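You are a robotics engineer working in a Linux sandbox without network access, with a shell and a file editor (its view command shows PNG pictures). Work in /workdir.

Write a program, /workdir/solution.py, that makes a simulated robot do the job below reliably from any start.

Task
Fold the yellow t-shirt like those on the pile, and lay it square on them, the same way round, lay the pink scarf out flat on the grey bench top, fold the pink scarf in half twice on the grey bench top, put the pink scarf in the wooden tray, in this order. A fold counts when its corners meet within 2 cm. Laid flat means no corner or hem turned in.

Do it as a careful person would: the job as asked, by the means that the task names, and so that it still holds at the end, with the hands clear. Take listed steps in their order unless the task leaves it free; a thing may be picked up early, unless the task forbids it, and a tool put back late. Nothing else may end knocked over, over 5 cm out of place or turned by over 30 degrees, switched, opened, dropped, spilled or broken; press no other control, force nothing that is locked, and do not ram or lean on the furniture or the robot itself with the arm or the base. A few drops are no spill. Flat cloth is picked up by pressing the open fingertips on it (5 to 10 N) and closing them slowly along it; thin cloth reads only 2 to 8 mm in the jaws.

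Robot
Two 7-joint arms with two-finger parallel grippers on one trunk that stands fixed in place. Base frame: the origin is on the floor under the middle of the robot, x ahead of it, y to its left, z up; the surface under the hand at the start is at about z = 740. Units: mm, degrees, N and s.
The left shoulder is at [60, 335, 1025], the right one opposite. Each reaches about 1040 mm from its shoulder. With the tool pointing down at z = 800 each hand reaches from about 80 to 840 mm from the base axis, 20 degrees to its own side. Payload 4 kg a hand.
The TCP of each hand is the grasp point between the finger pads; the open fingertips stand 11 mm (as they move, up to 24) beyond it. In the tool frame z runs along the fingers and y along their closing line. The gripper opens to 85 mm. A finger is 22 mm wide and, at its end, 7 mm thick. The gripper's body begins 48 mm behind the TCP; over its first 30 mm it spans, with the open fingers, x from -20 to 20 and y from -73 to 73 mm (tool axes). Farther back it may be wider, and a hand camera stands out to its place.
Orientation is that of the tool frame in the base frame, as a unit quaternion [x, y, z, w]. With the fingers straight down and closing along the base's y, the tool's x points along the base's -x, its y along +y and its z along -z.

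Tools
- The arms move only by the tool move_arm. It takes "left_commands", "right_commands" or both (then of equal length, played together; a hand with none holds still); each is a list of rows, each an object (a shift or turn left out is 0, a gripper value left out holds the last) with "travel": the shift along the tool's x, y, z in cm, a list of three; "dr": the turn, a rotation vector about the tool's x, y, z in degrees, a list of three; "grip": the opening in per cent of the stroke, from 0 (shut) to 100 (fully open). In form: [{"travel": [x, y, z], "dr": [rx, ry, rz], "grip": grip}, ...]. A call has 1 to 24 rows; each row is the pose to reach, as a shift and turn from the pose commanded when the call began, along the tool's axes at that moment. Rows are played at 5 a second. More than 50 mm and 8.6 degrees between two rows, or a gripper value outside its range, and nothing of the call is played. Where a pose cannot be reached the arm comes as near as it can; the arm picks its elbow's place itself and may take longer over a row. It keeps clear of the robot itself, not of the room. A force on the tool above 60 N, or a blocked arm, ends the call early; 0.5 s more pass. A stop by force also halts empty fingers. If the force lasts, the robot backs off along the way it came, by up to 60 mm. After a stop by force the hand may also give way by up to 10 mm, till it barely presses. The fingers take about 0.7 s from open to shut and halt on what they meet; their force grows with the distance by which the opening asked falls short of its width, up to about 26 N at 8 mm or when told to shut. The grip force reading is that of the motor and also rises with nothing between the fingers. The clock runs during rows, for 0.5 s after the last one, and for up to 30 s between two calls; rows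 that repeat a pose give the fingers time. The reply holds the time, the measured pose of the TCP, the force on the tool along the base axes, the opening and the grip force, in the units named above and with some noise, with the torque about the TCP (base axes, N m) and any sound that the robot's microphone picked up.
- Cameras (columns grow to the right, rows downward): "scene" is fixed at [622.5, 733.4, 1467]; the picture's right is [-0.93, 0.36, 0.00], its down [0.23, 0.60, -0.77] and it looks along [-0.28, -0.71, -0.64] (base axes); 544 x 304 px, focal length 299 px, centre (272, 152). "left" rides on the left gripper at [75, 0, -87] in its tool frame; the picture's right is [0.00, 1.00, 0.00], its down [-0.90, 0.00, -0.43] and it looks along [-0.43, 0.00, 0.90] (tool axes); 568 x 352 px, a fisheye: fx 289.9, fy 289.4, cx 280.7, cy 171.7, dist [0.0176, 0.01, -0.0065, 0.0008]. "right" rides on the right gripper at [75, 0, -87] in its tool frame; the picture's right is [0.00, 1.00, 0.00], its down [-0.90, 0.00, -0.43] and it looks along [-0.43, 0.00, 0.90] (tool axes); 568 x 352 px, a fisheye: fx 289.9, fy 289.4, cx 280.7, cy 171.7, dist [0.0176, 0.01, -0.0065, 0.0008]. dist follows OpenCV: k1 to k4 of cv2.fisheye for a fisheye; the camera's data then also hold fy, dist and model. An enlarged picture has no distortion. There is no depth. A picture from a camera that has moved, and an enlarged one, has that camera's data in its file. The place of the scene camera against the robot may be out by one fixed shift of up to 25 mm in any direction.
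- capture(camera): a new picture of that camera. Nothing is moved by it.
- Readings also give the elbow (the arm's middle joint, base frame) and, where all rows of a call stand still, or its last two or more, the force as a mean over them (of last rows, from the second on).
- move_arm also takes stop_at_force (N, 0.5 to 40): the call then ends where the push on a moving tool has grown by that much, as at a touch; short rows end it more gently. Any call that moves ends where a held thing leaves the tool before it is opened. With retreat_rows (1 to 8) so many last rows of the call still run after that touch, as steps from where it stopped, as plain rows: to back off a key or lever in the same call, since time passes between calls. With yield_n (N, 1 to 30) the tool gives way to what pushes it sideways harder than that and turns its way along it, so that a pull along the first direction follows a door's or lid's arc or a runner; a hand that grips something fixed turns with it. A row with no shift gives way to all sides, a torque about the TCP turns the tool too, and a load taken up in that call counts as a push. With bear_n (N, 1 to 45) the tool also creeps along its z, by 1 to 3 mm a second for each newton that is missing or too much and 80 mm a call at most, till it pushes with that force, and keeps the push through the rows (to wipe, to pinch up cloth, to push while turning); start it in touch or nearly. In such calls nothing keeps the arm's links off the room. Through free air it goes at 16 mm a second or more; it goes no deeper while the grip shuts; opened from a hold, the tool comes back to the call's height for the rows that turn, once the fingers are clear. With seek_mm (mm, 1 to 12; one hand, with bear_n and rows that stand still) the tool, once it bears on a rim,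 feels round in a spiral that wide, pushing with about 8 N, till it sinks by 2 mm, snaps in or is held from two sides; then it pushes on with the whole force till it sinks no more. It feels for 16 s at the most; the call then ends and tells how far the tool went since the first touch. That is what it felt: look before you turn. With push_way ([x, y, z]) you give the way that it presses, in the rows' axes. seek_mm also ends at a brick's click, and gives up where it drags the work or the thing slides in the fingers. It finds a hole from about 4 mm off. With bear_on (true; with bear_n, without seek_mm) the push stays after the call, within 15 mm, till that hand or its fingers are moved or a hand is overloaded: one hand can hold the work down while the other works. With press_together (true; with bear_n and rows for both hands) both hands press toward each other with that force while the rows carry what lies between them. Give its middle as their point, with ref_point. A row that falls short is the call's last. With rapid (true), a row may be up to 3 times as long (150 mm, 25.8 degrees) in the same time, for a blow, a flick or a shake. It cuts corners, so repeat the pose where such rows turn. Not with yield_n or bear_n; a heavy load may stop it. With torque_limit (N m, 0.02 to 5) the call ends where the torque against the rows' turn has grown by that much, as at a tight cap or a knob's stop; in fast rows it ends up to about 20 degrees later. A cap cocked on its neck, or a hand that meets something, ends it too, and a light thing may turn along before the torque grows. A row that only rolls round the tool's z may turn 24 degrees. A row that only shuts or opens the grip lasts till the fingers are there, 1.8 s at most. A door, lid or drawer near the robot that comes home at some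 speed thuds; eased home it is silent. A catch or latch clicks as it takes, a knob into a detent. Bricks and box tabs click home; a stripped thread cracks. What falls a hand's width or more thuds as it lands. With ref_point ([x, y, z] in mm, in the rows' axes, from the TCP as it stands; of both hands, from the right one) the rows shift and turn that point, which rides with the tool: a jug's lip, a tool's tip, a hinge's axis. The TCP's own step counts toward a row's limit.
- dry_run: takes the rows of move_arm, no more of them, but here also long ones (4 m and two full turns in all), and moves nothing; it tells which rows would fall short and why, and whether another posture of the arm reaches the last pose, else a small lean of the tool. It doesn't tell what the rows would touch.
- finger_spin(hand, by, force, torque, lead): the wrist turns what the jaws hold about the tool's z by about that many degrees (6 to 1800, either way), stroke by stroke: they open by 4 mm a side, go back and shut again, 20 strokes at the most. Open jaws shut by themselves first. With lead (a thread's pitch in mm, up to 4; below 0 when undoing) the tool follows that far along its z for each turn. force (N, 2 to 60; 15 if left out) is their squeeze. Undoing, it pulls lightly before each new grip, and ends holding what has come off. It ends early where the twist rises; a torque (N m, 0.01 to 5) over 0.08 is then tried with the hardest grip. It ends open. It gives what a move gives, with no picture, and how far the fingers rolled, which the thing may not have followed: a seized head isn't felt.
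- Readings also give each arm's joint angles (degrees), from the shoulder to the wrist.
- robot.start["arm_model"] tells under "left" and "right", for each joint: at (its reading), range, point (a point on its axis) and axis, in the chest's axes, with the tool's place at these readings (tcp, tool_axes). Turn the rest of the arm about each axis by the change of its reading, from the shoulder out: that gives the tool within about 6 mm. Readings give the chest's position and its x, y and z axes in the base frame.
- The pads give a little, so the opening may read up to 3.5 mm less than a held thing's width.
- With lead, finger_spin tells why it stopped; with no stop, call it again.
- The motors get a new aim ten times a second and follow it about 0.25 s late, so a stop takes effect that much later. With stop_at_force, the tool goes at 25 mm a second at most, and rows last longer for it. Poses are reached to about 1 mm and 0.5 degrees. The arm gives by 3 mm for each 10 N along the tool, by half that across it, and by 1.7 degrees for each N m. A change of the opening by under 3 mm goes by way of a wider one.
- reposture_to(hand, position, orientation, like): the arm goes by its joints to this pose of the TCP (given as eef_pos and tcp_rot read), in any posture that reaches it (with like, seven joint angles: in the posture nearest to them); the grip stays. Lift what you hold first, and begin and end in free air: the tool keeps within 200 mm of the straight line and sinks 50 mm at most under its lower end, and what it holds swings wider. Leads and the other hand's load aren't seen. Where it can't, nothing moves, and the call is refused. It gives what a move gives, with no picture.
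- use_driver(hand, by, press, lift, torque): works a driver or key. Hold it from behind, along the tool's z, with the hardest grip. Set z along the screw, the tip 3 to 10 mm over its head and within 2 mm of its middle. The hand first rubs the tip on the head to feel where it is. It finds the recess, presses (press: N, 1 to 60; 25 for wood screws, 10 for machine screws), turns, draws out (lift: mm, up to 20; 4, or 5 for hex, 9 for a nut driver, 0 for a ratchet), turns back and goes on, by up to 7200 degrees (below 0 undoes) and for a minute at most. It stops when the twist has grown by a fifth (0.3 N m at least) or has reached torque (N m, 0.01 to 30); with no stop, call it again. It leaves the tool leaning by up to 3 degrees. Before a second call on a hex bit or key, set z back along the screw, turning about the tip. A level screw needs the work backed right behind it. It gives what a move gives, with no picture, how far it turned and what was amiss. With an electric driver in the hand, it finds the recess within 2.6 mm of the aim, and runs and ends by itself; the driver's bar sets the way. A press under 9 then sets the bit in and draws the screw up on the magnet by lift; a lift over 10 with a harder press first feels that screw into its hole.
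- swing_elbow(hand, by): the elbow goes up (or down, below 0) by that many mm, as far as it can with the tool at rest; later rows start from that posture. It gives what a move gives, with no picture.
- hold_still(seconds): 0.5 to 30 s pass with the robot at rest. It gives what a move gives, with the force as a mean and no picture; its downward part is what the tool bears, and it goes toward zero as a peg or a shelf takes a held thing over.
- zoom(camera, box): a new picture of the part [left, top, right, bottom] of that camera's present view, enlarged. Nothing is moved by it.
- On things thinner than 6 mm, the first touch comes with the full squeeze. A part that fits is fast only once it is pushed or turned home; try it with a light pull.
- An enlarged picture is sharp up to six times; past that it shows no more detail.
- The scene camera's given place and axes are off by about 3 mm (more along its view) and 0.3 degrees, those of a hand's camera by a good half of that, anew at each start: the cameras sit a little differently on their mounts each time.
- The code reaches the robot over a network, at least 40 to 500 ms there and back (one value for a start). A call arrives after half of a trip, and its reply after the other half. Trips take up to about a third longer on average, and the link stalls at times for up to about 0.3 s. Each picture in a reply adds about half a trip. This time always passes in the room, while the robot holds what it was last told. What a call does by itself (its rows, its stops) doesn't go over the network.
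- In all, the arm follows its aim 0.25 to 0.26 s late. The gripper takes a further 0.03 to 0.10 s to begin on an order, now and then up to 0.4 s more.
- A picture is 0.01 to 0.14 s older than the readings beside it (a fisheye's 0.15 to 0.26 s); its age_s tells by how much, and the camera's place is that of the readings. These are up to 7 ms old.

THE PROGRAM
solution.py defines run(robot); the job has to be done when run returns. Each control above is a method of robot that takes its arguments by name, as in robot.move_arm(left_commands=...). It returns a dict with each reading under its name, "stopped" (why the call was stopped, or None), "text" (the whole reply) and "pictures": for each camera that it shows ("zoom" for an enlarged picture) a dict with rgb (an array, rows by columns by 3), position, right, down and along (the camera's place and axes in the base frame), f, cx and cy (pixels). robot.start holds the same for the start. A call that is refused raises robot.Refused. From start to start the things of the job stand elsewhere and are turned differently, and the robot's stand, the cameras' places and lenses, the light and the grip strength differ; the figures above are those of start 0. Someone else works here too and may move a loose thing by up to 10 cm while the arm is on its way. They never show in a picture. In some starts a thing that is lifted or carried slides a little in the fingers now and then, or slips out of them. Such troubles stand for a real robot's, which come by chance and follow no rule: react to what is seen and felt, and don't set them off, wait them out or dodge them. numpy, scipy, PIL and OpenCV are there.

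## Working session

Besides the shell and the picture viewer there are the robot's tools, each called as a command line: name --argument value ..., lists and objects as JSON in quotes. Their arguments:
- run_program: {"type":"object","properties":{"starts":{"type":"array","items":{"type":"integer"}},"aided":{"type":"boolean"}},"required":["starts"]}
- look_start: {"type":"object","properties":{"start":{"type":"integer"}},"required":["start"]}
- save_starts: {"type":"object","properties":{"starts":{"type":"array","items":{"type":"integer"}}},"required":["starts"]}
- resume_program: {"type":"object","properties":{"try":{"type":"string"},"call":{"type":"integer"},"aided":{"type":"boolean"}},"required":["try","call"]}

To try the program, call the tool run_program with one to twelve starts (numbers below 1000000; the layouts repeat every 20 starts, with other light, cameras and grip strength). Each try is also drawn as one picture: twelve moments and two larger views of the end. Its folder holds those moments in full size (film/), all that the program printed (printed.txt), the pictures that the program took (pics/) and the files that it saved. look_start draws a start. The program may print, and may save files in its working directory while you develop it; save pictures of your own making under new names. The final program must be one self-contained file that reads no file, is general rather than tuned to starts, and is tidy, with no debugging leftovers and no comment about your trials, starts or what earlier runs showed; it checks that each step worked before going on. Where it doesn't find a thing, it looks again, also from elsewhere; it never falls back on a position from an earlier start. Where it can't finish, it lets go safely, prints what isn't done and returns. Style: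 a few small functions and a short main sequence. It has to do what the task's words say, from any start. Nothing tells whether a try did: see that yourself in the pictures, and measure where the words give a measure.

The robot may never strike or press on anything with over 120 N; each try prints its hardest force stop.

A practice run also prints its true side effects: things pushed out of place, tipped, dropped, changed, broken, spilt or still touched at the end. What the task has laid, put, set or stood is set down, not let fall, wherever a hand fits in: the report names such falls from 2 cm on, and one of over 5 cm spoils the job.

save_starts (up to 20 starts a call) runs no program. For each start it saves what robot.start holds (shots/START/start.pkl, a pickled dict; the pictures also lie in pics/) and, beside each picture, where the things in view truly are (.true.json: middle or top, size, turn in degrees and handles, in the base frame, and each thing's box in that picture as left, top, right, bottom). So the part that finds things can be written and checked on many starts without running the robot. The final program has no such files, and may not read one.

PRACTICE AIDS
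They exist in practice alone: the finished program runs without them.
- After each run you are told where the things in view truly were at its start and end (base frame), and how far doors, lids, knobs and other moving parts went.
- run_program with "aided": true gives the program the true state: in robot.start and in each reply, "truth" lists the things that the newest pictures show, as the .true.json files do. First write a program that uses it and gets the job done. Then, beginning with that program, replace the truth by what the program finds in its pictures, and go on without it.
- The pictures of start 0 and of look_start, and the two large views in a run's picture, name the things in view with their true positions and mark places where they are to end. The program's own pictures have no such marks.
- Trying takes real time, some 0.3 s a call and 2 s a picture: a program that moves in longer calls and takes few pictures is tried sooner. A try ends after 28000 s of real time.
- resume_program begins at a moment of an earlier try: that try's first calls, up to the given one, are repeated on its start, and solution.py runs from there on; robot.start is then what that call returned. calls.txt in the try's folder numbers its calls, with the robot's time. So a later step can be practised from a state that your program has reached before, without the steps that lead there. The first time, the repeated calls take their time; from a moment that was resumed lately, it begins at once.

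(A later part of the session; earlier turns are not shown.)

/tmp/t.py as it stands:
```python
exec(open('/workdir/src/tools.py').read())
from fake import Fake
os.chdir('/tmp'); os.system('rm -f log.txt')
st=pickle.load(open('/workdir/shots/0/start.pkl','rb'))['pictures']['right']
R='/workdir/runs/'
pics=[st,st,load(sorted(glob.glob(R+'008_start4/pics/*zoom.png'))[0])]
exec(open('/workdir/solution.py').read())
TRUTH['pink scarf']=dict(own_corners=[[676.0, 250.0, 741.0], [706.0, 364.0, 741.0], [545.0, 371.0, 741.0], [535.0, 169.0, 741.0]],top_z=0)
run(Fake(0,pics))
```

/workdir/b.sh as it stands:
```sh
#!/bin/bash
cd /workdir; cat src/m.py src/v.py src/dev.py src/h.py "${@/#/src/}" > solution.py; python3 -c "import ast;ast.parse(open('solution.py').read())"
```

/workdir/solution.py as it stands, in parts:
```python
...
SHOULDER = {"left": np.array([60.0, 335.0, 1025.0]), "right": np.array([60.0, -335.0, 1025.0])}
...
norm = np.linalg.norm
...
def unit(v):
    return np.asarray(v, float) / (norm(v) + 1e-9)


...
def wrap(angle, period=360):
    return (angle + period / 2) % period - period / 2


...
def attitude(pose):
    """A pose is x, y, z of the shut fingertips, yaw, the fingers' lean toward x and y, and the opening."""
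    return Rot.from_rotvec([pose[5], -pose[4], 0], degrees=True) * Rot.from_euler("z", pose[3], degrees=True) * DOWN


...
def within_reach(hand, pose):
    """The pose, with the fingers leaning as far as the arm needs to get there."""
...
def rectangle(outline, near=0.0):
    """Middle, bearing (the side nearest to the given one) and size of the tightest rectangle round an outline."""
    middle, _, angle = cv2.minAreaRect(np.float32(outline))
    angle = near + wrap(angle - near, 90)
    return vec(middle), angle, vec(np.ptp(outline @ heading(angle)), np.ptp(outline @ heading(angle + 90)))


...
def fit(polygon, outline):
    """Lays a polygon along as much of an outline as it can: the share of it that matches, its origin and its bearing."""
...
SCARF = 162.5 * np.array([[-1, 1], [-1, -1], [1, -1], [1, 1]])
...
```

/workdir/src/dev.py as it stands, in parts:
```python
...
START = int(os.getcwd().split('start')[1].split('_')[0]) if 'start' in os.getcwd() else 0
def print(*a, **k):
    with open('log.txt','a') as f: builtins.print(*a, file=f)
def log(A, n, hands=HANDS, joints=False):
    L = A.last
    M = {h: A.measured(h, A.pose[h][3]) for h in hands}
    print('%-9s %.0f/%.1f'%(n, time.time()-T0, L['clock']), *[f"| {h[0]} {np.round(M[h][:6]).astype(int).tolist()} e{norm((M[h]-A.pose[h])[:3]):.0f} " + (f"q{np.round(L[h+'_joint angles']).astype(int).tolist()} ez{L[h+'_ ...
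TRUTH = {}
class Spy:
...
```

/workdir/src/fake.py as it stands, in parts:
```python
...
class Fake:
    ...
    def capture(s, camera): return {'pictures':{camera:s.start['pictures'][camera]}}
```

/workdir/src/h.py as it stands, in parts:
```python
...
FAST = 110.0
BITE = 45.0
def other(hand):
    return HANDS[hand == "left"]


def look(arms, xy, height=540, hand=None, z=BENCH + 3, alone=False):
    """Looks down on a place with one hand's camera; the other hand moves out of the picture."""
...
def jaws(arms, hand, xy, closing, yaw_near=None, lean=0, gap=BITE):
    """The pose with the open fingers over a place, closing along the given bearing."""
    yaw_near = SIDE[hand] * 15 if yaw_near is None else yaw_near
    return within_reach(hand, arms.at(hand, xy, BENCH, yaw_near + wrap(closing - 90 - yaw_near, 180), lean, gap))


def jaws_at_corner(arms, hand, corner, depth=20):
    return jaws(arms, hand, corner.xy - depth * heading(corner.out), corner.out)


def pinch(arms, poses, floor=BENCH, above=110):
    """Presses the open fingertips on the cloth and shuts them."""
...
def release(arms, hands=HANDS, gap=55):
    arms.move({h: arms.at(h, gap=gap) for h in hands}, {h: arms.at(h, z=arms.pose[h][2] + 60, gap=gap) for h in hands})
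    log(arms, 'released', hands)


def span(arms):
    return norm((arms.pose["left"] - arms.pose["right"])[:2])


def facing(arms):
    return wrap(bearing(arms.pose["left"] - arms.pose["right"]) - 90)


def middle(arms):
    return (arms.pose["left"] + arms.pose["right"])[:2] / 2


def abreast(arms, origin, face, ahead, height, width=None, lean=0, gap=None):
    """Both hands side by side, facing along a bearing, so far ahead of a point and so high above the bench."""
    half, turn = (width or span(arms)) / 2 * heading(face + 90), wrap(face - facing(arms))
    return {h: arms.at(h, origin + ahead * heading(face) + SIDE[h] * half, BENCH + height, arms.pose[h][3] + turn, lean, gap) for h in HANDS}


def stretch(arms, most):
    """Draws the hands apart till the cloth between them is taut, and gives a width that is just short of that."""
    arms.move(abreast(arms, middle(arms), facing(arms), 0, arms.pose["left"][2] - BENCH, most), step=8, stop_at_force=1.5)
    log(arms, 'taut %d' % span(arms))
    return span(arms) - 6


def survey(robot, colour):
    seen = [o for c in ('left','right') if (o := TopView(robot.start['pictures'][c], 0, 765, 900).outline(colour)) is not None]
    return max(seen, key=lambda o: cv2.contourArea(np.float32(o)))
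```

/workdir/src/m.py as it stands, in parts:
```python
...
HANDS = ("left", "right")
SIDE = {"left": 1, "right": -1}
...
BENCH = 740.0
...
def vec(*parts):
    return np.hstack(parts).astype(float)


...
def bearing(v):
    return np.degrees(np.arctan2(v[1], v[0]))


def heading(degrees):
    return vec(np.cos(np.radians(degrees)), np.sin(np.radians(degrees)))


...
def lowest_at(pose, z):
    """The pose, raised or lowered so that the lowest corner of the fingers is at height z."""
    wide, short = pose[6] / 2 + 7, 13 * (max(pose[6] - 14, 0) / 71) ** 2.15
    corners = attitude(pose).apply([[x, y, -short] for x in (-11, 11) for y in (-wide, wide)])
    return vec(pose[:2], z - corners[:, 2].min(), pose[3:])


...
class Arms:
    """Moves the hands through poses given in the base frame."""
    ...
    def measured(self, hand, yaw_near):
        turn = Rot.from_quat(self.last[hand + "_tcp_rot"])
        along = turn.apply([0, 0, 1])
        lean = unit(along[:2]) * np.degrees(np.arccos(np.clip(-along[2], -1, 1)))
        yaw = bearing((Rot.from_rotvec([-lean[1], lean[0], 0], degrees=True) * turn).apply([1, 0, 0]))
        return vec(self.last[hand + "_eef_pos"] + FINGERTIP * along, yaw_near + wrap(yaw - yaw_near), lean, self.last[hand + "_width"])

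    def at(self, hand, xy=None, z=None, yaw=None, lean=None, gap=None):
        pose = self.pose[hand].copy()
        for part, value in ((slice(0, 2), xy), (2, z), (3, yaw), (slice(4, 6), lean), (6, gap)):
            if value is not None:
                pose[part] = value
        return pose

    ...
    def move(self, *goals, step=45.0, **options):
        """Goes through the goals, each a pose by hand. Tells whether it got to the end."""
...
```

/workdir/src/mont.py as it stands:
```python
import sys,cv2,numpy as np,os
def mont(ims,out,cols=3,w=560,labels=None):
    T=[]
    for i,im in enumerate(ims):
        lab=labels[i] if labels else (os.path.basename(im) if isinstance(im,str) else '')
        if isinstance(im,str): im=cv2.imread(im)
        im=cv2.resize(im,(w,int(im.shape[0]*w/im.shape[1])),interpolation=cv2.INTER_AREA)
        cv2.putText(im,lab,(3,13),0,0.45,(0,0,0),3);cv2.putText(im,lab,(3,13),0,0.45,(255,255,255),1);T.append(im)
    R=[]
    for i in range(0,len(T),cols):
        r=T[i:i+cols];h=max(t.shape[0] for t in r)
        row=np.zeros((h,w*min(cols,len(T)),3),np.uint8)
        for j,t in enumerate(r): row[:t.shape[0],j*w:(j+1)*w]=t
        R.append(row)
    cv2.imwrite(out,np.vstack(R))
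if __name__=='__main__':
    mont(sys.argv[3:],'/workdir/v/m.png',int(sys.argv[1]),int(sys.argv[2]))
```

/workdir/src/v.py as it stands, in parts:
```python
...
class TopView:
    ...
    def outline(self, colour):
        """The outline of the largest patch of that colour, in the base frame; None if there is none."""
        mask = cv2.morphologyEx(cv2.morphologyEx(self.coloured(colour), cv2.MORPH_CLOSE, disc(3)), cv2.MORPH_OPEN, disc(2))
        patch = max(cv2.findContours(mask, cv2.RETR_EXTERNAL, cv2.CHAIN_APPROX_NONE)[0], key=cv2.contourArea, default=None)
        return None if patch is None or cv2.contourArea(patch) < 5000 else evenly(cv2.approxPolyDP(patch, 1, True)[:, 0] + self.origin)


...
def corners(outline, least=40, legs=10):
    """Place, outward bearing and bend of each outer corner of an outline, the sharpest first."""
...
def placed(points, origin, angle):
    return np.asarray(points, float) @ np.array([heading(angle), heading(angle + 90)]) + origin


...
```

View /workdir/v/m.png

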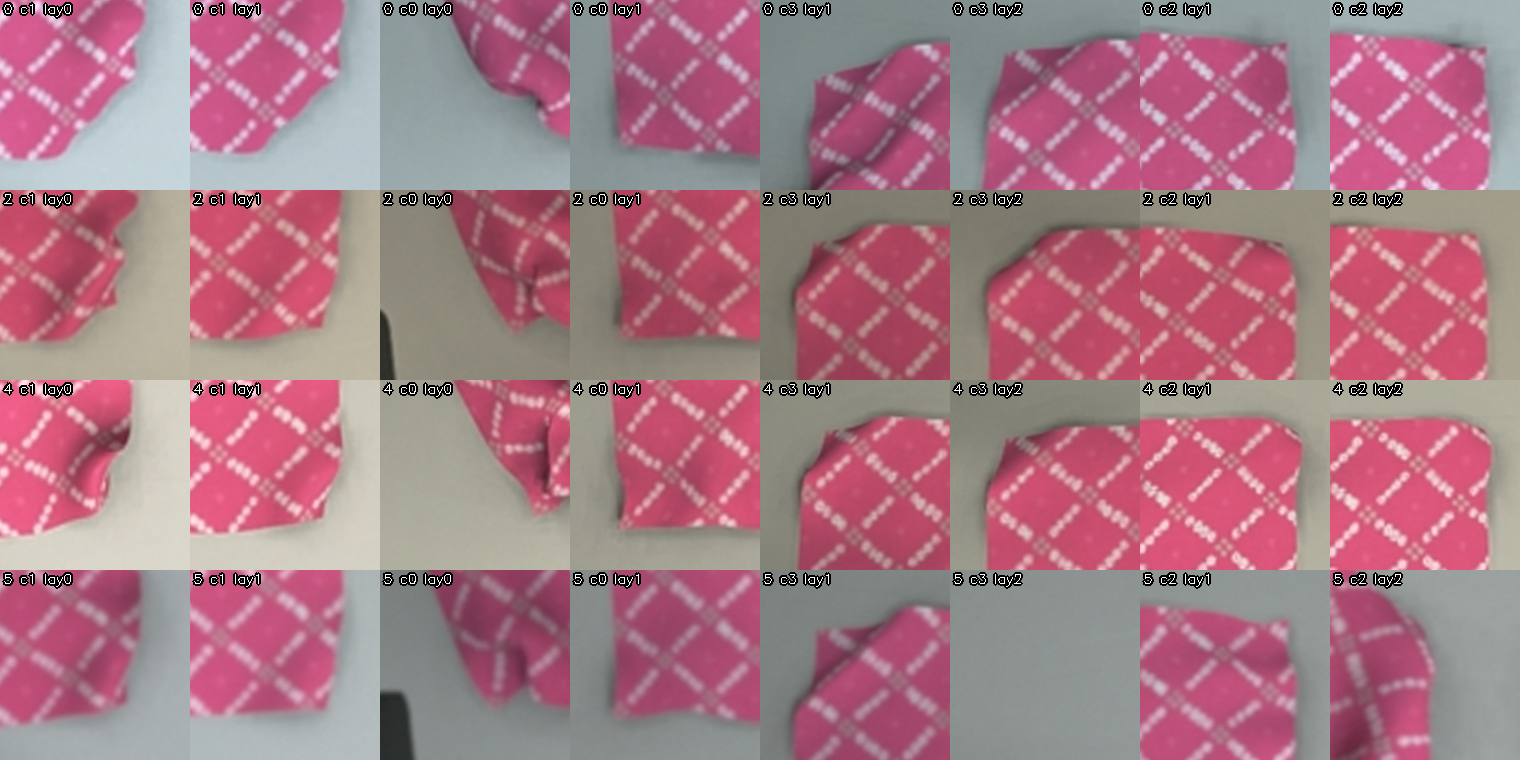

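```bash
cd /workdir; grep -l 'left the tool' runs/010*/log.txt
cat > src/e11.py <<'E'


def own(): return np.array(TRUTH['pink scarf']['own_corners'], float)
def pinch2(A, poses, how):
    A.move({h: lowest_at(p, BENCH + 50) for h, p in poses.items()}, *({h: lowest_at(p, BENCH + z) for h, p in poses.items()} for z in (20, 9, 3, 0, -1.5)))
    gap = poses['left'][6]; n = int(gap/4)
    if how != 'bear':
        for _ in range(3):
            lacking = {h: (7 if how=='slow' else 6 if gap<50 else 4) - A.last[h + "_force"][2] for h in poses}
            if max(map(abs, lacking.values())) < 2.5: break
            A.move({h: A.at(h, z=A.pose[h][2] - lacking[h] / 2.5) for h in poses})
    low = {h: A.pose[h][2] - lowest_at(A.pose[h], 0)[2] for h in poses}
    if how == 'fast': A.move({h: A.at(h, gap=0) for h in poses})
    if how == 'slow': A.move(*({h: lowest_at(A.at(h, gap=max(g,0)), low[h] + .15*(i%2)) for h in poses} for i,g in enumerate(np.linspace(gap,-8,n+3)[1:])))
    if how == 'bear':
        A.move(*({h: A.at(h, gap=np.clip(g,0,gap)) for h in poses} for g in np.linspace(gap+8,-4,n+4)), bear_n=7)
        for h in poses: A.pose[h][2] = A.measured(h,0)[2] - 0.3*A.last[h+'_force'][2] - 1
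def run(robot):
    robot = Spy(robot); A = Arms(robot); k = [0,1,2,3,4,5,6,7,9,10,11,12].index(START)
    pile, scarf = (survey(robot, c) for c in ('teal','pink'))
    y0 = float(np.clip(0, pile[:,1].max()+230, scarf[:,1].min()-290)); O = vec(0,y0)
    o = look(A, scarf.mean(0), 400).outline('pink'); C = corners(o)
    pinch(A, {h: jaws_at_corner(A, h, max(C, key=lambda c: SIDE[h]*c.xy[1]), 20) for h in HANDS})
    A.move({h:A.at(h,z=900) for h in HANDS}, abreast(A, O, 0, 560, 350, span(A)-15))
    w = stretch(A, 340)
    A.move(*(abreast(A, O, 0, x, z, w) for x,z in [(760,340),(740,290),(540,100),(400,40),(370,18),(385,3)])); release(A, gap=70)
    o = look(A, (540,y0), 420).outline('pink')
    A.move({h: A.at(h,(550,y0+SIDE[h]*150),850,SIDE[h]*90,0) for h in HANDS}, step=FAST)
    for i,(d,inside) in enumerate([(165,18),(60,18),(230,25),(110,18),(60,85),(140,85),(220,85)]):
        how, gap = [('fast',45),('fast',62),('slow',45),('slow',62),('bear',45),('bear',62)][(k+i)%6]
        c = own()[:,:2]; far = np.argsort(-c[:,0])[:2]; far = far[np.argsort(-c[far,1])]; a = bearing(c[far[0]]-c[far[1]])-90
        t = A.last['clock']
        pinch2(A, {h: jaws(A,h,placed([-d,-SIDE[h]*inside],c[j],a),a,a+SIDE[h]*90,gap=gap) for h,j in zip(HANDS,far)}, how)
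        S = dict(A.last); robot.capture(camera='left'); mv = (c-own()[:,:2]) @ heading(a)
        A.move({h: A.at(h,z=800) for h in HANDS}, step=25)
        for h,j in zip(HANDS,far): print('S', i, how, gap, h[0], round(S['clock']-t,1), S[h+'_force'][2], S[h+'_width'], A.last[h+'_width'], round(mv[j]-gap/2,1), round(A.measured(h,0)[2]-A.pose[h][2],1))
        A.move({h: A.at(h,z=748) for h in HANDS}); release(A, gap=gap)
        robot.capture(camera='left')
E
./b.sh e11.py
```

```text
runs/010_start7/log.txt
```

run_program --starts '[0,1,2,3,4,5,6,7,9,10,11,12]' --aided true

```text
start 0: the program ran to its end; ended at 139 s after 70 calls; force stops 0; side effects: none; picture: runs/014_start0/film.png
truly, at the start (base frame, mm): yellow t-shirt middle [621.0, -576.0, 774.0], its own corners (two of the hem, then the upper outer ends) [[559.0, -574.0, 742.0], [615.0, -575.0, 741.0], [656.0, -672.0, 741.0], [567.0, -494.0, 741.0]], the middle of its top edge [706.0, -592.0, 745.0], 20% lying open; pink scarf middle [643.0, 284.0, 757.0], its own corners [[676.0, 250.0, 741.0], [706.0, 363.0, 741.0], [545.0, 371.0, 741.0], [535.0, 169.0, 741.0]], 37% lying open; grey bench top top [598.0, -160.0, 740.0], turned 90.0 degrees; wooden tray top [363.0, 240.0, 746.0], turned -90.0 degrees; wooden tray middle [363.0, 240.0, 754.0], turned -90.0 degrees
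truly, at the end (base frame, mm): yellow t-shirt middle [621.0, -576.0, 774.0], its own corners (two of the hem, then the upper outer ends) [[559.0, -574.0, 742.0], [615.0, -575.0, 741.0], [656.0, -672.0, 741.0], [567.0, -494.0, 741.0]], the middle of its top edge [706.0, -592.0, 745.0], 20% lying open; pink scarf middle [550.0, -144.0, 746.0], its own corners [[629.0, -301.0, 741.0], [661.0, -98.0, 742.0], [472.0, -10.0, 742.0], [457.0, -295.0, 741.0]], 52% lying open; grey bench top top [598.0, -160.0, 740.0], turned 90.0 degrees; wooden tray top [363.0, 240.0, 746.0], turned -90.0 degrees; folded green t-shirt middle [370.0, -600.0, 750.0], turned -83.0 degrees; folded teal t-shirt middle [359.0, -612.0, 771.0], turned -81.0 degrees; wooden tray middle [363.0, 240.0, 754.0], turned -90.0 degrees

start 1: the program ran to its end; ended at 117 s after 63 calls; force stops 0; side effects: none; picture: runs/014_start1/film.png
truly, at the start (base frame, mm): yellow t-shirt middle [621.0, -576.0, 774.0], its own corners (two of the hem, then the upper outer ends) [[559.0, -574.0, 742.0], [615.0, -575.0, 741.0], [656.0, -672.0, 741.0], [567.0, -494.0, 741.0]], the middle of its top edge [706.0, -592.0, 745.0], 20% lying open; pink scarf middle [643.0, 284.0, 757.0], its own corners [[676.0, 250.0, 741.0], [706.0, 363.0, 741.0], [545.0, 371.0, 741.0], [535.0, 169.0, 741.0]], 37% lying open; grey bench top top [598.0, -160.0, 740.0], turned 90.0 degrees; wooden tray top [363.0, 240.0, 746.0], turned -90.0 degrees; wooden tray middle [363.0, 240.0, 754.0], turned -90.0 degrees
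truly, at the end (base frame, mm): yellow t-shirt middle [621.0, -576.0, 774.0], its own corners (two of the hem, then the upper outer ends) [[559.0, -574.0, 742.0], [615.0, -575.0, 741.0], [656.0, -672.0, 741.0], [567.0, -494.0, 741.0]], the middle of its top edge [706.0, -592.0, 745.0], 20% lying open; pink scarf middle [492.0, -136.0, 746.0], its own corners [[526.0, -308.0, 742.0], [578.0, 14.0, 741.0], [442.0, 34.0, 750.0], [393.0, -271.0, 741.0]], 41% lying open; grey bench top top [598.0, -160.0, 740.0], turned 90.0 degrees; wooden tray middle [363.0, 240.0, 754.0], turned -90.0 degrees; folded green t-shirt middle [373.0, -580.0, 750.0], turned -95.0 degrees; folded teal t-shirt middle [363.0, -581.0, 771.0], turned -93.0 degrees

start 2: the program ran to its end; ended at 144 s after 64 calls; force stops 0; side effects: none; picture: runs/014_start2/film.png
truly, at the start (base frame, mm): yellow t-shirt middle [615.0, -684.0, 774.0], its own corners (two of the hem, then the upper outer ends) [[677.0, -686.0, 742.0], [621.0, -685.0, 741.0], [580.0, -588.0, 741.0], [669.0, -766.0, 741.0]], the middle of its top edge [530.0, -668.0, 745.0], 20% lying open; pink scarf middle [643.0, 184.0, 757.0], its own corners [[676.0, 150.0, 741.0], [706.0, 263.0, 741.0], [545.0, 271.0, 741.0], [535.0, 69.0, 741.0]], 37% lying open; grey bench top top [598.0, -260.0, 740.0], turned 90.0 degrees; wooden tray top [364.0, 122.0, 746.0], turned -90.0 degrees; wooden tray middle [364.0, 122.0, 754.0], turned -90.0 degrees; folded teal t-shirt middle [362.0, -697.0, 771.0], turned -87.0 degrees; folded green t-shirt middle [373.0, -692.0, 750.0], turned -90.0 degrees
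truly, at the end (base frame, mm): yellow t-shirt middle [615.0, -684.0, 774.0], its own corners (two of the hem, then the upper outer ends) [[677.0, -686.0, 742.0], [621.0, -685.0, 741.0], [580.0, -588.0, 741.0], [669.0, -766.0, 741.0]], the middle of its top edge [530.0, -668.0, 745.0], 20% lying open; pink scarf middle [493.0, -253.0, 747.0], its own corners [[612.0, -411.0, 741.0], [528.0, -118.0, 741.0], [446.0, -136.0, 741.0], [437.0, -343.0, 741.0]], 58% lying open; grey bench top top [598.0, -260.0, 740.0], turned 90.0 degrees; wooden tray top [364.0, 122.0, 746.0], turned -90.0 degrees; folded green t-shirt middle [373.0, -692.0, 750.0], turned -90.0 degrees; folded teal t-shirt middle [362.0, -697.0, 771.0], turned -87.0 degrees; wooden tray middle [364.0, 122.0, 754.0], turned -90.0 degrees

start 3: the program ran to its end; ended at 139 s after 66 calls; force stops 0; side effects: none; picture: runs/014_start3/film.png
truly, at the start (base frame, mm): yellow t-shirt middle [622.0, -576.0, 774.0], its own corners (two of the hem, then the upper outer ends) [[559.0, -574.0, 742.0], [615.0, -574.0, 741.0], [656.0, -672.0, 741.0], [568.0, -494.0, 741.0]], the middle of its top edge [706.0, -592.0, 745.0], 20% lying open; pink scarf middle [643.0, 284.0, 757.0], its own corners [[676.0, 250.0, 741.0], [706.0, 364.0, 741.0], [545.0, 371.0, 741.0], [535.0, 169.0, 741.0]], 37% lying open; grey bench top top [598.0, -160.0, 740.0], turned 90.0 degrees; wooden tray top [363.0, 240.0, 746.0], turned -90.0 degrees; wooden tray middle [363.0, 240.0, 754.0], turned -90.0 degrees
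truly, at the end (base frame, mm): yellow t-shirt middle [622.0, -576.0, 774.0], its own corners (two of the hem, then the upper outer ends) [[559.0, -574.0, 742.0], [615.0, -574.0, 741.0], [656.0, -672.0, 741.0], [568.0, -494.0, 741.0]], the middle of its top edge [706.0, -592.0, 745.0], 20% lying open; pink scarf middle [491.0, -116.0, 747.0], its own corners [[532.0, -289.0, 741.0], [525.0, 44.0, 743.0], [391.0, 47.0, 745.0], [419.0, -241.0, 741.0]], 54% lying open; grey bench top top [598.0, -160.0, 740.0], turned 90.0 degrees; wooden tray top [363.0, 240.0, 746.0], turned -90.0 degrees; wooden tray middle [363.0, 240.0, 754.0], turned -90.0 degrees; folded green t-shirt middle [377.0, -614.0, 750.0], turned -94.0 degrees; folded teal t-shirt middle [367.0, -615.0, 771.0], turned -92.0 degrees

start 4: the program ran to its end; ended at 153 s after 65 calls; force stops 0; side effects: none; picture: runs/014_start4/film.png
truly, at the start (base frame, mm): yellow t-shirt middle [622.0, -576.0, 774.0], its own corners (two of the hem, then the upper outer ends) [[559.0, -574.0, 742.0], [615.0, -574.0, 741.0], [656.0, -672.0, 741.0], [568.0, -494.0, 741.0]], the middle of its top edge [706.0, -592.0, 745.0], 20% lying open; pink scarf middle [643.0, 284.0, 757.0], its own corners [[676.0, 250.0, 741.0], [706.0, 364.0, 741.0], [545.0, 371.0, 741.0], [535.0, 169.0, 741.0]], 37% lying open; grey bench top top [598.0, -160.0, 740.0], turned 90.0 degrees; wooden tray top [363.0, 240.0, 746.0], turned -90.0 degrees; wooden tray middle [363.0, 240.0, 754.0], turned -90.0 degrees
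truly, at the end (base frame, mm): yellow t-shirt middle [622.0, -576.0, 774.0], its own corners (two of the hem, then the upper outer ends) [[559.0, -574.0, 742.0], [615.0, -574.0, 741.0], [656.0, -672.0, 741.0], [568.0, -494.0, 741.0]], the middle of its top edge [706.0, -592.0, 745.0], 20% lying open; pink scarf middle [521.0, -131.0, 746.0], its own corners [[581.0, -283.0, 742.0], [602.0, 12.0, 741.0], [398.0, -10.0, 741.0], [433.0, -275.0, 741.0]], 55% lying open; grey bench top top [598.0, -160.0, 740.0], turned 90.0 degrees; wooden tray top [363.0, 240.0, 746.0], turned -90.0 degrees; wooden tray middle [363.0, 240.0, 754.0], turned -90.0 degrees; folded green t-shirt middle [368.0, -591.0, 750.0], turned -100.0 degrees; folded teal t-shirt middle [358.0, -587.0, 771.0], turned -97.0 degrees

start 5: the program ran to its end; ended at 123 s after 63 calls; force stops 0; side effects: none; picture: runs/014_start5/film.png
truly, at the start (base frame, mm): yellow t-shirt middle [622.0, -576.0, 774.0], its own corners (two of the hem, then the upper outer ends) [[559.0, -574.0, 742.0], [615.0, -574.0, 741.0], [656.0, -672.0, 741.0], [568.0, -494.0, 741.0]], the middle of its top edge [706.0, -592.0, 745.0], 20% lying open; pink scarf middle [643.0, 284.0, 757.0], its own corners [[676.0, 250.0, 741.0], [706.0, 364.0, 741.0], [545.0, 371.0, 741.0], [535.0, 169.0, 741.0]], 37% lying open; grey bench top top [598.0, -160.0, 740.0], turned 90.0 degrees; wooden tray top [363.0, 240.0, 746.0], turned -90.0 degrees; wooden tray middle [363.0, 240.0, 754.0], turned -90.0 degrees
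truly, at the end (base frame, mm): yellow t-shirt middle [622.0, -576.0, 774.0], its own corners (two of the hem, then the upper outer ends) [[559.0, -574.0, 742.0], [615.0, -574.0, 741.0], [656.0, -672.0, 741.0], [568.0, -494.0, 741.0]], the middle of its top edge [706.0, -592.0, 745.0], 20% lying open; pink scarf middle [504.0, -132.0, 748.0], its own corners [[594.0, -290.0, 741.0], [622.0, -8.0, 741.0], [418.0, 45.0, 753.0], [401.0, -229.0, 741.0]], 56% lying open; grey bench top top [598.0, -160.0, 740.0], turned 90.0 degrees; wooden tray top [363.0, 240.0, 746.0], turned -90.0 degrees; wooden tray middle [363.0, 240.0, 754.0], turned -90.0 degrees; folded green t-shirt middle [379.0, -612.0, 750.0], turned -108.0 degrees; folded teal t-shirt middle [369.0, -613.0, 771.0], turned -105.0 degrees

start 6: the program ran to its end; ended at 161 s after 64 calls; force stops 0; side effects: none; picture: runs/014_start6/film.png
truly, at the start (base frame, mm): yellow t-shirt middle [621.0, -576.0, 774.0], its own corners (two of the hem, then the upper outer ends) [[559.0, -574.0, 742.0], [615.0, -575.0, 741.0], [656.0, -672.0, 741.0], [567.0, -494.0, 741.0]], the middle of its top edge [706.0, -592.0, 745.0], 20% lying open; pink scarf middle [643.0, 284.0, 757.0], its own corners [[676.0, 250.0, 741.0], [706.0, 363.0, 741.0], [545.0, 371.0, 741.0], [535.0, 169.0, 741.0]], 37% lying open; grey bench top top [598.0, -160.0, 740.0], turned 90.0 degrees; wooden tray top [363.0, 240.0, 746.0], turned -90.0 degrees; wooden tray middle [363.0, 240.0, 754.0], turned -90.0 degrees; folded teal t-shirt middle [365.0, -584.0, 771.0], turned -79.0 degrees; folded green t-shirt middle [375.0, -571.0, 750.0], turned -81.0 degrees
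truly, at the end (base frame, mm): yellow t-shirt middle [621.0, -576.0, 774.0], its own corners (two of the hem, then the upper outer ends) [[559.0, -574.0, 742.0], [615.0, -575.0, 741.0], [656.0, -672.0, 741.0], [567.0, -494.0, 741.0]], the middle of its top edge [706.0, -592.0, 745.0], 20% lying open; pink scarf middle [473.0, -91.0, 747.0], its own corners [[521.0, -268.0, 741.0], [596.0, 28.0, 741.0], [389.0, 31.0, 744.0], [359.0, -218.0, 741.0]], 47% lying open; grey bench top top [598.0, -160.0, 740.0], turned 90.0 degrees; wooden tray top [363.0, 240.0, 746.0], turned -90.0 degrees; wooden tray middle [363.0, 240.0, 754.0], turned -90.0 degrees

start 7: the program ran to its end; ended at 149 s after 65 calls; force stops 0; side effects: none; picture: runs/014_start7/film.png
truly, at the start (base frame, mm): yellow t-shirt middle [621.0, -576.0, 774.0], its own corners (two of the hem, then the upper outer ends) [[559.0, -574.0, 742.0], [615.0, -575.0, 741.0], [656.0, -672.0, 741.0], [567.0, -494.0, 741.0]], the middle of its top edge [706.0, -592.0, 745.0], 20% lying open; pink scarf middle [643.0, 284.0, 757.0], its own corners [[676.0, 250.0, 741.0], [706.0, 363.0, 741.0], [545.0, 371.0, 741.0], [535.0, 169.0, 741.0]], 37% lying open; grey bench top top [598.0, -160.0, 740.0], turned 90.0 degrees; wooden tray top [363.0, 240.0, 746.0], turned -90.0 degrees; wooden tray middle [363.0, 240.0, 754.0], turned -90.0 degrees
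truly, at the end (base frame, mm): yellow t-shirt middle [621.0, -576.0, 774.0], its own corners (two of the hem, then the upper outer ends) [[559.0, -574.0, 742.0], [615.0, -575.0, 741.0], [656.0, -672.0, 741.0], [567.0, -494.0, 741.0]], the middle of its top edge [706.0, -592.0, 745.0], 20% lying open; pink scarf middle [480.0, -123.0, 748.0], its own corners [[568.0, -277.0, 741.0], [582.0, 16.0, 741.0], [401.0, -46.0, 743.0], [388.0, -240.0, 741.0]], 58% lying open; grey bench top top [598.0, -160.0, 740.0], turned 90.0 degrees; wooden tray top [363.0, 240.0, 746.0], turned -90.0 degrees; wooden tray middle [363.0, 240.0, 754.0], turned -90.0 degrees; folded green t-shirt middle [385.0, -566.0, 750.0], turned -82.0 degrees; folded teal t-shirt middle [374.0, -578.0, 771.0], turned -79.0 degrees

start 9: the program ran to its end; ended at 136 s after 61 calls; force stops 0; side effects: none; picture: runs/014_start9/film.png
truly, at the start (base frame, mm): yellow t-shirt middle [622.0, -576.0, 774.0], its own corners (two of the hem, then the upper outer ends) [[559.0, -574.0, 742.0], [615.0, -574.0, 741.0], [656.0, -672.0, 741.0], [568.0, -494.0, 741.0]], the middle of its top edge [706.0, -592.0, 745.0], 20% lying open; pink scarf middle [643.0, 284.0, 757.0], its own corners [[676.0, 250.0, 741.0], [706.0, 364.0, 741.0], [545.0, 371.0, 741.0], [535.0, 169.0, 741.0]], 37% lying open; grey bench top top [598.0, -160.0, 740.0], turned 90.0 degrees; wooden tray top [363.0, 240.0, 746.0], turned -90.0 degrees; wooden tray middle [363.0, 240.0, 754.0], turned -90.0 degrees
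truly, at the end (base frame, mm): yellow t-shirt middle [622.0, -576.0, 774.0], its own corners (two of the hem, then the upper outer ends) [[559.0, -574.0, 742.0], [615.0, -574.0, 741.0], [656.0, -672.0, 741.0], [568.0, -494.0, 741.0]], the middle of its top edge [706.0, -592.0, 745.0], 20% lying open; pink scarf middle [491.0, -128.0, 746.0], its own corners [[529.0, -289.0, 741.0], [597.0, 5.0, 741.0], [361.0, -7.0, 743.0], [436.0, -249.0, 741.0]], 56% lying open; grey bench top top [598.0, -160.0, 740.0], turned 90.0 degrees; wooden tray top [363.0, 240.0, 746.0], turned -90.0 degrees; wooden tray middle [363.0, 240.0, 754.0], turned -90.0 degrees; folded green t-shirt middle [389.0, -556.0, 750.0], turned -95.0 degrees; folded teal t-shirt middle [379.0, -557.0, 771.0], turned -92.0 degrees

start 10: the program ran to its end; ended at 127 s after 67 calls; force stops 0; side effects: none; picture: runs/014_start10/film.png
truly, at the start (base frame, mm): yellow t-shirt middle [622.0, -576.0, 774.0], its own corners (two of the hem, then the upper outer ends) [[559.0, -574.0, 742.0], [615.0, -574.0, 741.0], [656.0, -672.0, 741.0], [568.0, -494.0, 741.0]], the middle of its top edge [706.0, -592.0, 745.0], 20% lying open; pink scarf middle [643.0, 284.0, 757.0], its own corners [[676.0, 250.0, 741.0], [706.0, 364.0, 741.0], [545.0, 371.0, 741.0], [535.0, 169.0, 741.0]], 37% lying open; grey bench top top [598.0, -160.0, 740.0], turned 90.0 degrees; wooden tray top [363.0, 240.0, 746.0], turned -90.0 degrees; wooden tray middle [363.0, 240.0, 754.0], turned -90.0 degrees
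truly, at the end (base frame, mm): yellow t-shirt middle [622.0, -576.0, 774.0], its own corners (two of the hem, then the upper outer ends) [[559.0, -574.0, 742.0], [615.0, -574.0, 741.0], [656.0, -672.0, 741.0], [568.0, -494.0, 741.0]], the middle of its top edge [706.0, -592.0, 745.0], 20% lying open; pink scarf middle [481.0, -125.0, 748.0], its own corners [[460.0, -266.0, 741.0], [595.0, 4.0, 741.0], [398.0, 28.0, 754.0], [404.0, -282.0, 741.0]], 48% lying open; grey bench top top [598.0, -160.0, 740.0], turned 90.0 degrees; wooden tray top [363.0, 240.0, 746.0], turned -90.0 degrees; wooden tray middle [363.0, 240.0, 754.0], turned -90.0 degrees

start 11: the program ran to its end; ended at 148 s after 63 calls; force stops 0; side effects: none; picture: runs/014_start11/film.png
truly, at the start (base frame, mm): yellow t-shirt middle [622.0, -576.0, 774.0], its own corners (two of the hem, then the upper outer ends) [[559.0, -574.0, 742.0], [615.0, -574.0, 741.0], [656.0, -672.0, 741.0], [568.0, -494.0, 741.0]], the middle of its top edge [706.0, -592.0, 745.0], 20% lying open; pink scarf middle [643.0, 284.0, 757.0], its own corners [[676.0, 250.0, 741.0], [706.0, 364.0, 741.0], [545.0, 371.0, 741.0], [535.0, 169.0, 741.0]], 37% lying open; grey bench top top [598.0, -160.0, 740.0], turned 90.0 degrees; wooden tray top [363.0, 240.0, 746.0], turned -90.0 degrees; wooden tray middle [363.0, 240.0, 754.0], turned -90.0 degrees
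truly, at the end (base frame, mm): yellow t-shirt middle [622.0, -576.0, 774.0], its own corners (two of the hem, then the upper outer ends) [[559.0, -574.0, 742.0], [615.0, -574.0, 741.0], [656.0, -672.0, 741.0], [568.0, -494.0, 741.0]], the middle of its top edge [706.0, -592.0, 745.0], 20% lying open; pink scarf middle [478.0, -127.0, 748.0], its own corners [[536.0, -288.0, 752.0], [563.0, 3.0, 741.0], [387.0, 25.0, 746.0], [390.0, -245.0, 741.0]], 46% lying open; grey bench top top [598.0, -160.0, 740.0], turned 90.0 degrees; wooden tray top [363.0, 240.0, 746.0], turned -90.0 degrees; wooden tray middle [363.0, 240.0, 754.0], turned -90.0 degrees; folded green t-shirt middle [376.0, -607.0, 750.0], turned -82.0 degrees; folded teal t-shirt middle [365.0, -619.0, 771.0], turned -79.0 degrees

start 12: the program ran to its end; ended at 133 s after 64 calls; force stops 0; side effects: none; picture: runs/014_start12/film.png
truly, at the start (base frame, mm): yellow t-shirt middle [622.0, -576.0, 774.0], its own corners (two of the hem, then the upper outer ends) [[559.0, -574.0, 742.0], [615.0, -574.0, 741.0], [656.0, -672.0, 741.0], [568.0, -494.0, 741.0]], the middle of its top edge [706.0, -592.0, 745.0], 20% lying open; pink scarf middle [643.0, 284.0, 757.0], its own corners [[676.0, 250.0, 741.0], [706.0, 364.0, 741.0], [545.0, 371.0, 741.0], [535.0, 169.0, 741.0]], 37% lying open; grey bench top top [598.0, -160.0, 740.0], turned 90.0 degrees; wooden tray top [363.0, 240.0, 746.0], turned -90.0 degrees; wooden tray middle [363.0, 240.0, 754.0], turned -90.0 degrees; folded teal t-shirt middle [373.0, -515.0, 771.0], turned -80.0 degrees; folded green t-shirt middle [384.0, -503.0, 750.0], turned -82.0 degrees
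truly, at the end (base frame, mm): yellow t-shirt middle [622.0, -576.0, 774.0], its own corners (two of the hem, then the upper outer ends) [[559.0, -574.0, 742.0], [615.0, -574.0, 741.0], [656.0, -672.0, 741.0], [568.0, -494.0, 741.0]], the middle of its top edge [706.0, -592.0, 745.0], 20% lying open; pink scarf middle [485.0, -118.0, 747.0], its own corners [[600.0, -267.0, 741.0], [529.0, 31.0, 741.0], [375.0, 42.0, 741.0], [385.0, -233.0, 741.0]], 61% lying open; grey bench top top [598.0, -160.0, 740.0], turned 90.0 degrees; wooden tray top [363.0, 240.0, 746.0], turned -90.0 degrees; folded green t-shirt middle [384.0, -503.0, 750.0], turned -82.0 degrees; folded teal t-shirt middle [373.0, -515.0, 771.0], turned -80.0 degrees; wooden tray middle [363.0, 240.0, 754.0], turned -90.0 degrees
```

```bash
cd /workdir; python3 - <<'E'
import glob,collections,numpy as np
R=collections.defaultdict(list)
for f in sorted(glob.glob('/workdir/runs/014*/log.txt')):
    for l in open(f):
        if l.startswith('S '): p=l.split(); R[p[2],p[3]].append([int(p[1])]+list(map(float,p[5:])))
for k,v in sorted(R.items()):
    v=np.array(sorted(v)); ok=v[:,4]>.8
    print(k,len(v),'ok',ok.sum(),'t %.1f F %.1f dz %.1f'%(v[:,1].mean(),v[:,2].mean(),v[:,6].mean()),'asym %.1f+-%.1f'%(v[ok,5].mean(),v[ok,5].std())); print('   ',' '.join('%d:%.1f'%(a,b) for a,b in v[:,[0,4]]))
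E
```

```text
('bear', '45') 28 ok 18 t 10.6 F 6.6 dz -0.2 asym -14.6+-10.9
    0:2.4 0:1.9 0:2.2 0:2.2 1:2.0 1:1.9 1:2.2 1:2.5 2:0.1 2:0.0 2:0.2 2:1.9 3:2.0 3:2.4 3:0.0 3:2.0 4:0.3 4:0.1 4:1.8 4:2.2 5:2.2 5:1.9 5:2.0 5:2.0 6:0.0 6:0.2 6:0.0 6:0.0
('bear', '62') 28 ok 18 t 10.8 F 6.8 dz -0.3 asym -12.9+-11.6
    0:1.9 0:2.1 0:1.6 0:2.0 1:1.9 1:2.5 1:2.7 1:1.9 2:0.1 2:0.0 2:0.1 2:0.1 3:2.5 3:2.3 3:2.1 3:2.8 4:2.9 4:2.8 4:2.0 4:2.0 5:0.0 5:0.0 5:1.6 5:2.4 6:0.1 6:0.0 6:0.0 6:0.0
('fast', '45') 28 ok 17 t 7.4 F 9.5 dz -0.1 asym -11.7+-9.0
    0:1.9 0:2.0 0:1.9 0:2.1 1:2.0 1:0.0 1:2.2 1:2.0 2:0.0 2:0.0 2:2.2 2:0.1 3:2.4 3:1.9 3:1.8 3:1.9 4:1.5 4:2.4 4:2.2 4:0.1 5:0.1 5:0.1 5:2.1 5:1.8 6:0.0 6:0.0 6:0.0 6:0.1
('fast', '62') 28 ok 20 t 8.1 F 15.4 dz -0.5 asym -16.0+-13.4
    0:2.4 0:2.4 0:1.5 0:1.7 1:2.1 1:10.7 1:1.8 1:10.4 2:1.8 2:0.0 2:0.2 2:0.1 3:2.5 3:2.6 3:2.3 3:2.2 4:2.3 4:2.9 4:2.0 4:2.4 5:1.9 5:0.1 5:2.1 5:1.9 6:0.2 6:0.0 6:0.0 6:0.0
('slow', '45') 28 ok 17 t 10.8 F 6.3 dz -0.6 asym -10.1+-11.9
    0:2.0 0:2.2 0:1.8 0:1.9 1:2.2 1:2.2 1:2.2 1:2.2 2:0.0 2:0.0 2:0.0 2:0.0 3:1.8 3:1.4 3:1.9 3:1.8 4:2.6 4:0.0 4:5.0 4:3.2 5:9.1 5:0.1 5:0.0 5:1.0 6:0.0 6:0.1 6:0.1 6:0.1
('slow', '62') 28 ok 20 t 12.5 F 6.8 dz -0.8 asym -17.0+-13.2
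    0:2.0 0:2.0 0:2.2 0:2.0 1:2.1 1:2.2 1:2.0 1:2.6 2:0.2 2:0.0 2:1.8 2:1.6 3:2.2 3:10.6 3:2.0 3:2.1 4:1.5 4:2.7 4:1.8 4:2.2 5:0.1 5:0.2 5:2.1 5:2.3 6:0.0 6:0.0 6:0.1 6:0.0
```

```bash
cd /workdir; grep -h '^S 0' runs/014*/log.txt | sort -k3,4 | awk '{k=$3" "$4; a[k]=a[k]" "$5$10"(w"$8")"} END{for(k in a) print k, a[k]}' | sort; grep -h '^S 1' runs/014*/log.txt | sort -k3,4 | awk '{k=$3" "$4; a[k]=a[k]" "$5$10} END{for(k in a) print k, a[k]}' | sort; ls runs/014_start2/pics/*left.png | head -4; python3 src/mont.py 4 400 $(ls runs/014_start2/pics/*left.png | sed -n 2,3p) $(ls runs/014_start0/pics/*left.png | sed -n 2,3p)
```

```text
bear 45  l-7.5(w3.2) l-3.5(w2.2) r-6.6(w2.4) r-6.2(w2.2)
bear 62  l-3.9(w1.9) l1.0(w2.0) r-1.6(w2.1) r-2.0(w1.6)
fast 45  l-5.9(w2.7) l-6.5(w1.9) r-5.6(w2.1) r-5.4(w3.2)
fast 62  l-6.0(w2.4) l-6.0(w2.0) r-5.0(w3.6) r-7.0(w6.0)
slow 45  l-5.5(w2.0) l-5.5(w1.8) r-6.3(w2.2) r-8.5(w1.9)
slow 62  l-3.9(w2.0) l-5.1(w3.5) r-2.0(w2.0) r-1.9(w2.0)
bear 45  l-8.5 l-0.6 r-5.5 r-9.5
bear 62  l-3.1 l-1.9 r-18.1 r7.1
fast 45  l-43.1 l-4.4 r-4.2 r-5.1
fast 62  l-4.9 l-17.5 r-5.0 r-5.7
slow 45  l-9.5 l3.5 r-8.5 r3.4
slow 62  l-3.8 l-4.4 r-1.9 r-6.8
runs/014_start2/pics/000_left.png
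runs/014_start2/pics/024_left.png
runs/014_start2/pics/028_left.png
runs/014_start2/pics/033_left.png
```

View /workdir/v/m.png

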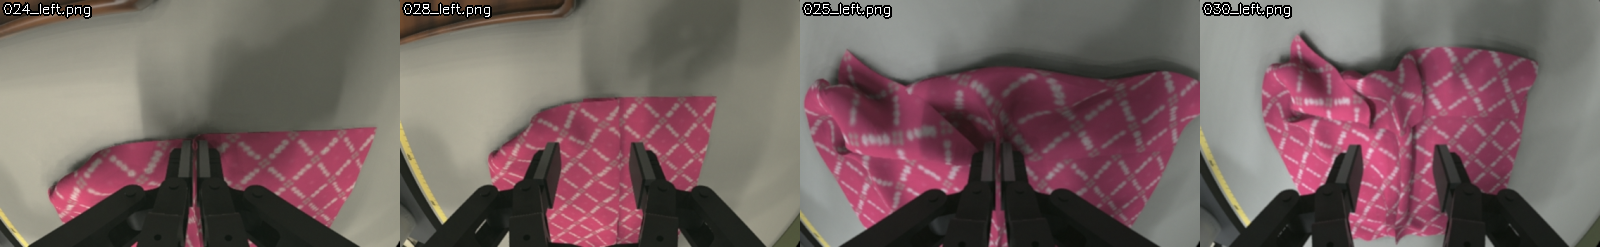

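```bash
cd /workdir
python3 - <<'E'
s=open('src/h.py').read()
i=s.index('def pinch'); j=s.index('def span')
s=s[:i]+'''def press(arms, poses, floor, force):
    """Lowers the fingertips till they bear on what lies there with about that force."""
    arms.move(*({h: lowest_at(p, floor + z) for h, p in poses.items()} for z in (20, 10, 5, 2, 2 - force / 2)))
    for _ in range(4):
        lacking = {h: force - arms.last[h + "_force"][2] for h in poses}
        if max(map(abs, lacking.values())) < 3:
            break
        arms.move({h: arms.at(h, z=arms.pose[h][2] - lacking[h] / 2.2) for h in poses})
    log(arms, 'press', poses)


def holds(arms, hand):
    return arms.pose[hand][6] == 0 and arms.last[hand + "_width"] > 0.8


def pinch(arms, poses, inside, floor=BENCH, above=110):
    """Pinches the cloth up; a hand that comes up empty tries again nearer to a point inside. Tells whether all hold."""
    empty = dict(poses)
    arms.move({h: lowest_at(p, floor + above) for h, p in poses.items()}, step=FAST)
    for _ in range(3):
        arms.move({h: lowest_at(empty[h], floor + 45) if h in empty else arms.at(h, z=floor + 12) for h in poses})
        press(arms, empty, floor, 7)
        shut = {h: arms.at(h, gap=0) for h in empty}
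        if len(empty) == 2:
            between = vec(heading(facing(arms) + 90), 0)
            for h, p in shut.items():
                p[:3] -= SIDE[h] * between * abs(attitude(p).apply([0, 0.4 * BITE, 0]) @ between)
            arms.move(*({h: arms.pose[h] + part * (shut[h] - arms.pose[h]) + vec(0, 0, part, 0, 0, 0, 0) for h in empty} for part in (0.25, 0.5, 0.75, 1)), shut)
        else:
            arms.move(shut)
        log(arms, 'shut', empty)
        up = {h: arms.at(h, z=floor + 60) for h in poses}
        arms.move(up, step=25) or arms.move(up, step=25)
        log(arms, 'lift', poses)
        empty = {h: vec(p[:2] + 7 * unit(inside - p[:2]), p[2:]) for h, p in {**poses, **empty}.items() if not holds(arms, h)}
        if not empty:
            return True
        print('RETRY', list(empty))
    return False


def release(arms, hands=HANDS, gap=55):
    arms.move({h: arms.at(h, gap=gap) for h in hands}, {h: arms.at(h, z=arms.pose[h][2] + 60, gap=gap) for h in hands})
    log(arms, 'released', hands)


def unpinch(arms, inside):
    """Lets go by spreading the fingertips on the cloth, which draws the pinched ridges flat."""
    press(arms, dict(arms.pose), BENCH, 4)
    closing = {h: heading(arms.pose[h][3] + 90) for h in HANDS}
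    out = {h: closing[h] * np.sign(closing[h] @ (arms.pose[h][:2] - inside)) for h in HANDS}
    arms.move(*({h: arms.at(h, arms.pose[h][:2] + out[h] * gap / 2, arms.pose[h][2] - 2.5 * (gap / 48) ** 3, gap=gap) for h in HANDS} for gap in (8, 16, 24, 32, 40, 48)))
    log(arms, 'spread')
    release(arms, gap=48)


def natural(xy):
    """The bearing that two hands side by side face most easily at a place."""
    return np.mean([bearing(xy - SHOULDER[h][:2]) for h in HANDS])


'''+s[j:]
open('src/h.py','w').write(s)
E
cat > src/e12.py <<'E'


def own(): return np.array(TRUTH['pink scarf']['own_corners'], float)
def run(robot):
    robot = Spy(robot); A = Arms(robot); k = START % 12; print(time.ctime())
    var, deep = k%4, [20,42,42][k//4]; print('variant', var, deep)
    pile, scarf = (survey(robot, c) for c in ('teal','pink'))
    y0 = float(np.clip(0, pile[:,1].max()+230, scarf[:,1].min()-300)); O = vec(0,y0)
    V = look(A, (500,scarf.mean(0)[1]), 480, z=768); tray = rectangle(V.outline('brown')); print('tray', tray)
    o = look(A, scarf.mean(0), 400).outline('pink'); C = corners(o)
    J = {h: jaws_at_corner(A, h, max(C, key=lambda c: SIDE[h]*c.xy[1]), deep if h=='right' else 20) for h in HANDS}
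    if norm(J['right'][4:6]) > 12: J['right'] = jaws(A,'right',J['right'][:2],bearing(J['right'][4:6])+90, 45)
    away, w = False, None
    for it in range(5):
        if not pinch(A, J, o.mean(0)): return
        w = span(A) if w else None
        A.move(abreast(A, O, 0, 560, 350, span(A)-10)); log(A,'up')
        w = w-3 if w else stretch(A, 340)
        path = [(360,340),(380,290),(580,100),(700,45),(730,30),(720,20)] if away else [(770,340),(750,290),(550,100),(420,45),(390,30),(400,20)]
        A.move(*(abreast(A, O, 0, x, z, w) for x,z in path)); log(A,'laid')
        if var and it: unpinch(A, vec(560,y0))
        else: A.move(abreast(A, O, 0, path[-1][0]+(-10 if away else 10), 3, w), step=10); release(A, gap=70)
        o = look(A, (540,y0), 420).outline('pink'); sc, org, ang = fit(SCARF, o); ang = wrap(ang, 90)
        K = placed(SCARF, org, ang); C = [min(corners(o), key=lambda c: norm(c.xy-p)) for p in K]; seen = [round(norm(o-p,axis=1).min()) for p in K]
        print('fit', it, round(sc,2), 'seen', seen, 'true', [round(norm(own()[:,:2]-p,axis=1).min()) for p in K], TRUTH['pink scarf']['top_z'], TRUTH['pink scarf']['lies_open'])
        if sc < .5: return
        if sc > .85 and max(seen) <= 11: break
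        away = max(seen[2:]) < max(seen[:2]); d = 1 if away else -1; w = True
        a_in, c_in, cl = [(14,14,45),(32,32,45),(48,18,0),(18,48,90)][var]
        J = {h: jaws(A, h, placed([-d*a_in,-SIDE[h]*c_in], c.xy, ang), ang+d*SIDE[h]*cl, ang+SIDE[h]*20) for h,c in zip(HANDS, [C[3],C[2]] if away else C[:2])}
    order = [np.argmin(norm(own()[:,:2]-p,axis=1)) for p in K]
    s = 1 if y0 < 0 else -1; P = vec(520,y0)
    def report(n, o, f):
        q = own()[order,:2]; q = placed(q-q[0], 0, -f)
        print(n, np.round(rectangle(o,f)[2]), 'NR,FR,FL', np.round(q[1:]).astype(int).tolist(), TRUTH['pink scarf']['top_z'])
    def fold(o, near, f, yaws, h):
        m, a, size = rectangle(o, near); along, across = (o-m) @ heading(a), (o-m) @ heading(a+90); band = across[abs(along) < 20]; J = {}
        for hand, c, yaw in zip(HANDS, (band.max()-18, band.min()+18), yaws):
            lane = along[abs(across - c + SIDE[hand]*15) < 15]; mid = (np.median(lane[lane>0]) + np.median(lane[lane<0]))/2
            J[hand] = jaws(A, hand, placed([mid,c],m,a), a, a+yaw)
        if not pinch(A, J, m): return
        w = span(A)-2
        A.move(abreast(A, middle(A), facing(A), 0, 185, w), *(abreast(A, P, f, x, z, w) for x,z in ((150,175),(135,135),(30,50),(-40,20),(-60,5))), step=35); log(A,'laid')
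        release(A, gap=60)
        o = look(A, P, h).outline('pink'); report('fold', o, f)
        return o
    f = natural(P)+70*s
    o = fold(o, 0, f, (-90*s,-90*s), 400)
    if o is None: return
    o = fold(o, f-90*s, 0, (90,-90), 300)
    if o is None: return
    m, a, size = rectangle(o)
    if size.max() > 200: return
    if not pinch(A, {'left': jaws(A, 'left', placed([-size[0]/2+16, size[1]/2-18],m,a), a, a+90), 'right': jaws(A, 'right', placed([-size[0]/2+16, 28-size[1]/2],m,a), a, a+90, 25*heading(a+90))}, m): return
    def both(*a, **kw):
        g = abreast(A, *a, **kw); g['right'][4:6] = 25*heading(a[1]+90); return g
    P, f, _ = tray
    A.move(both(middle(A), facing(A), 60, 210), both(P, f, 95, 200)); log(A,'up')
    A.move(*(both(P, f, x, z) for x,z in ((95,160),(75,135),(-20,55))), {h: lowest_at(within_reach(h,p),752) for h,p in both(P,f,-62,15).items()}, step=30); log(A,'laid')
    release(A, gap=35)
    report('intray', look(A, P, 300, z=750).outline('pink'), f); print(time.ctime())
E
./b.sh e12.py; sed -i 's/top_z=0/top_z=0,lies_open=1/; s/^exec(open(.\/workdir\/solution.py.).read())/exec(open("\/workdir\/solution.py").read().replace("if size.max() > 200: return",""))/' /tmp/t.py; python3 /tmp/t.py; cut -c1-170 /tmp/log.txt | tail -3
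```

```text
   pic 88 zoom left
intray [327. 311.] NR,FR,FL [[0, 0], [0, 0], [0, 0]] 0
Tue Dec 22 15:59:28 2026
```

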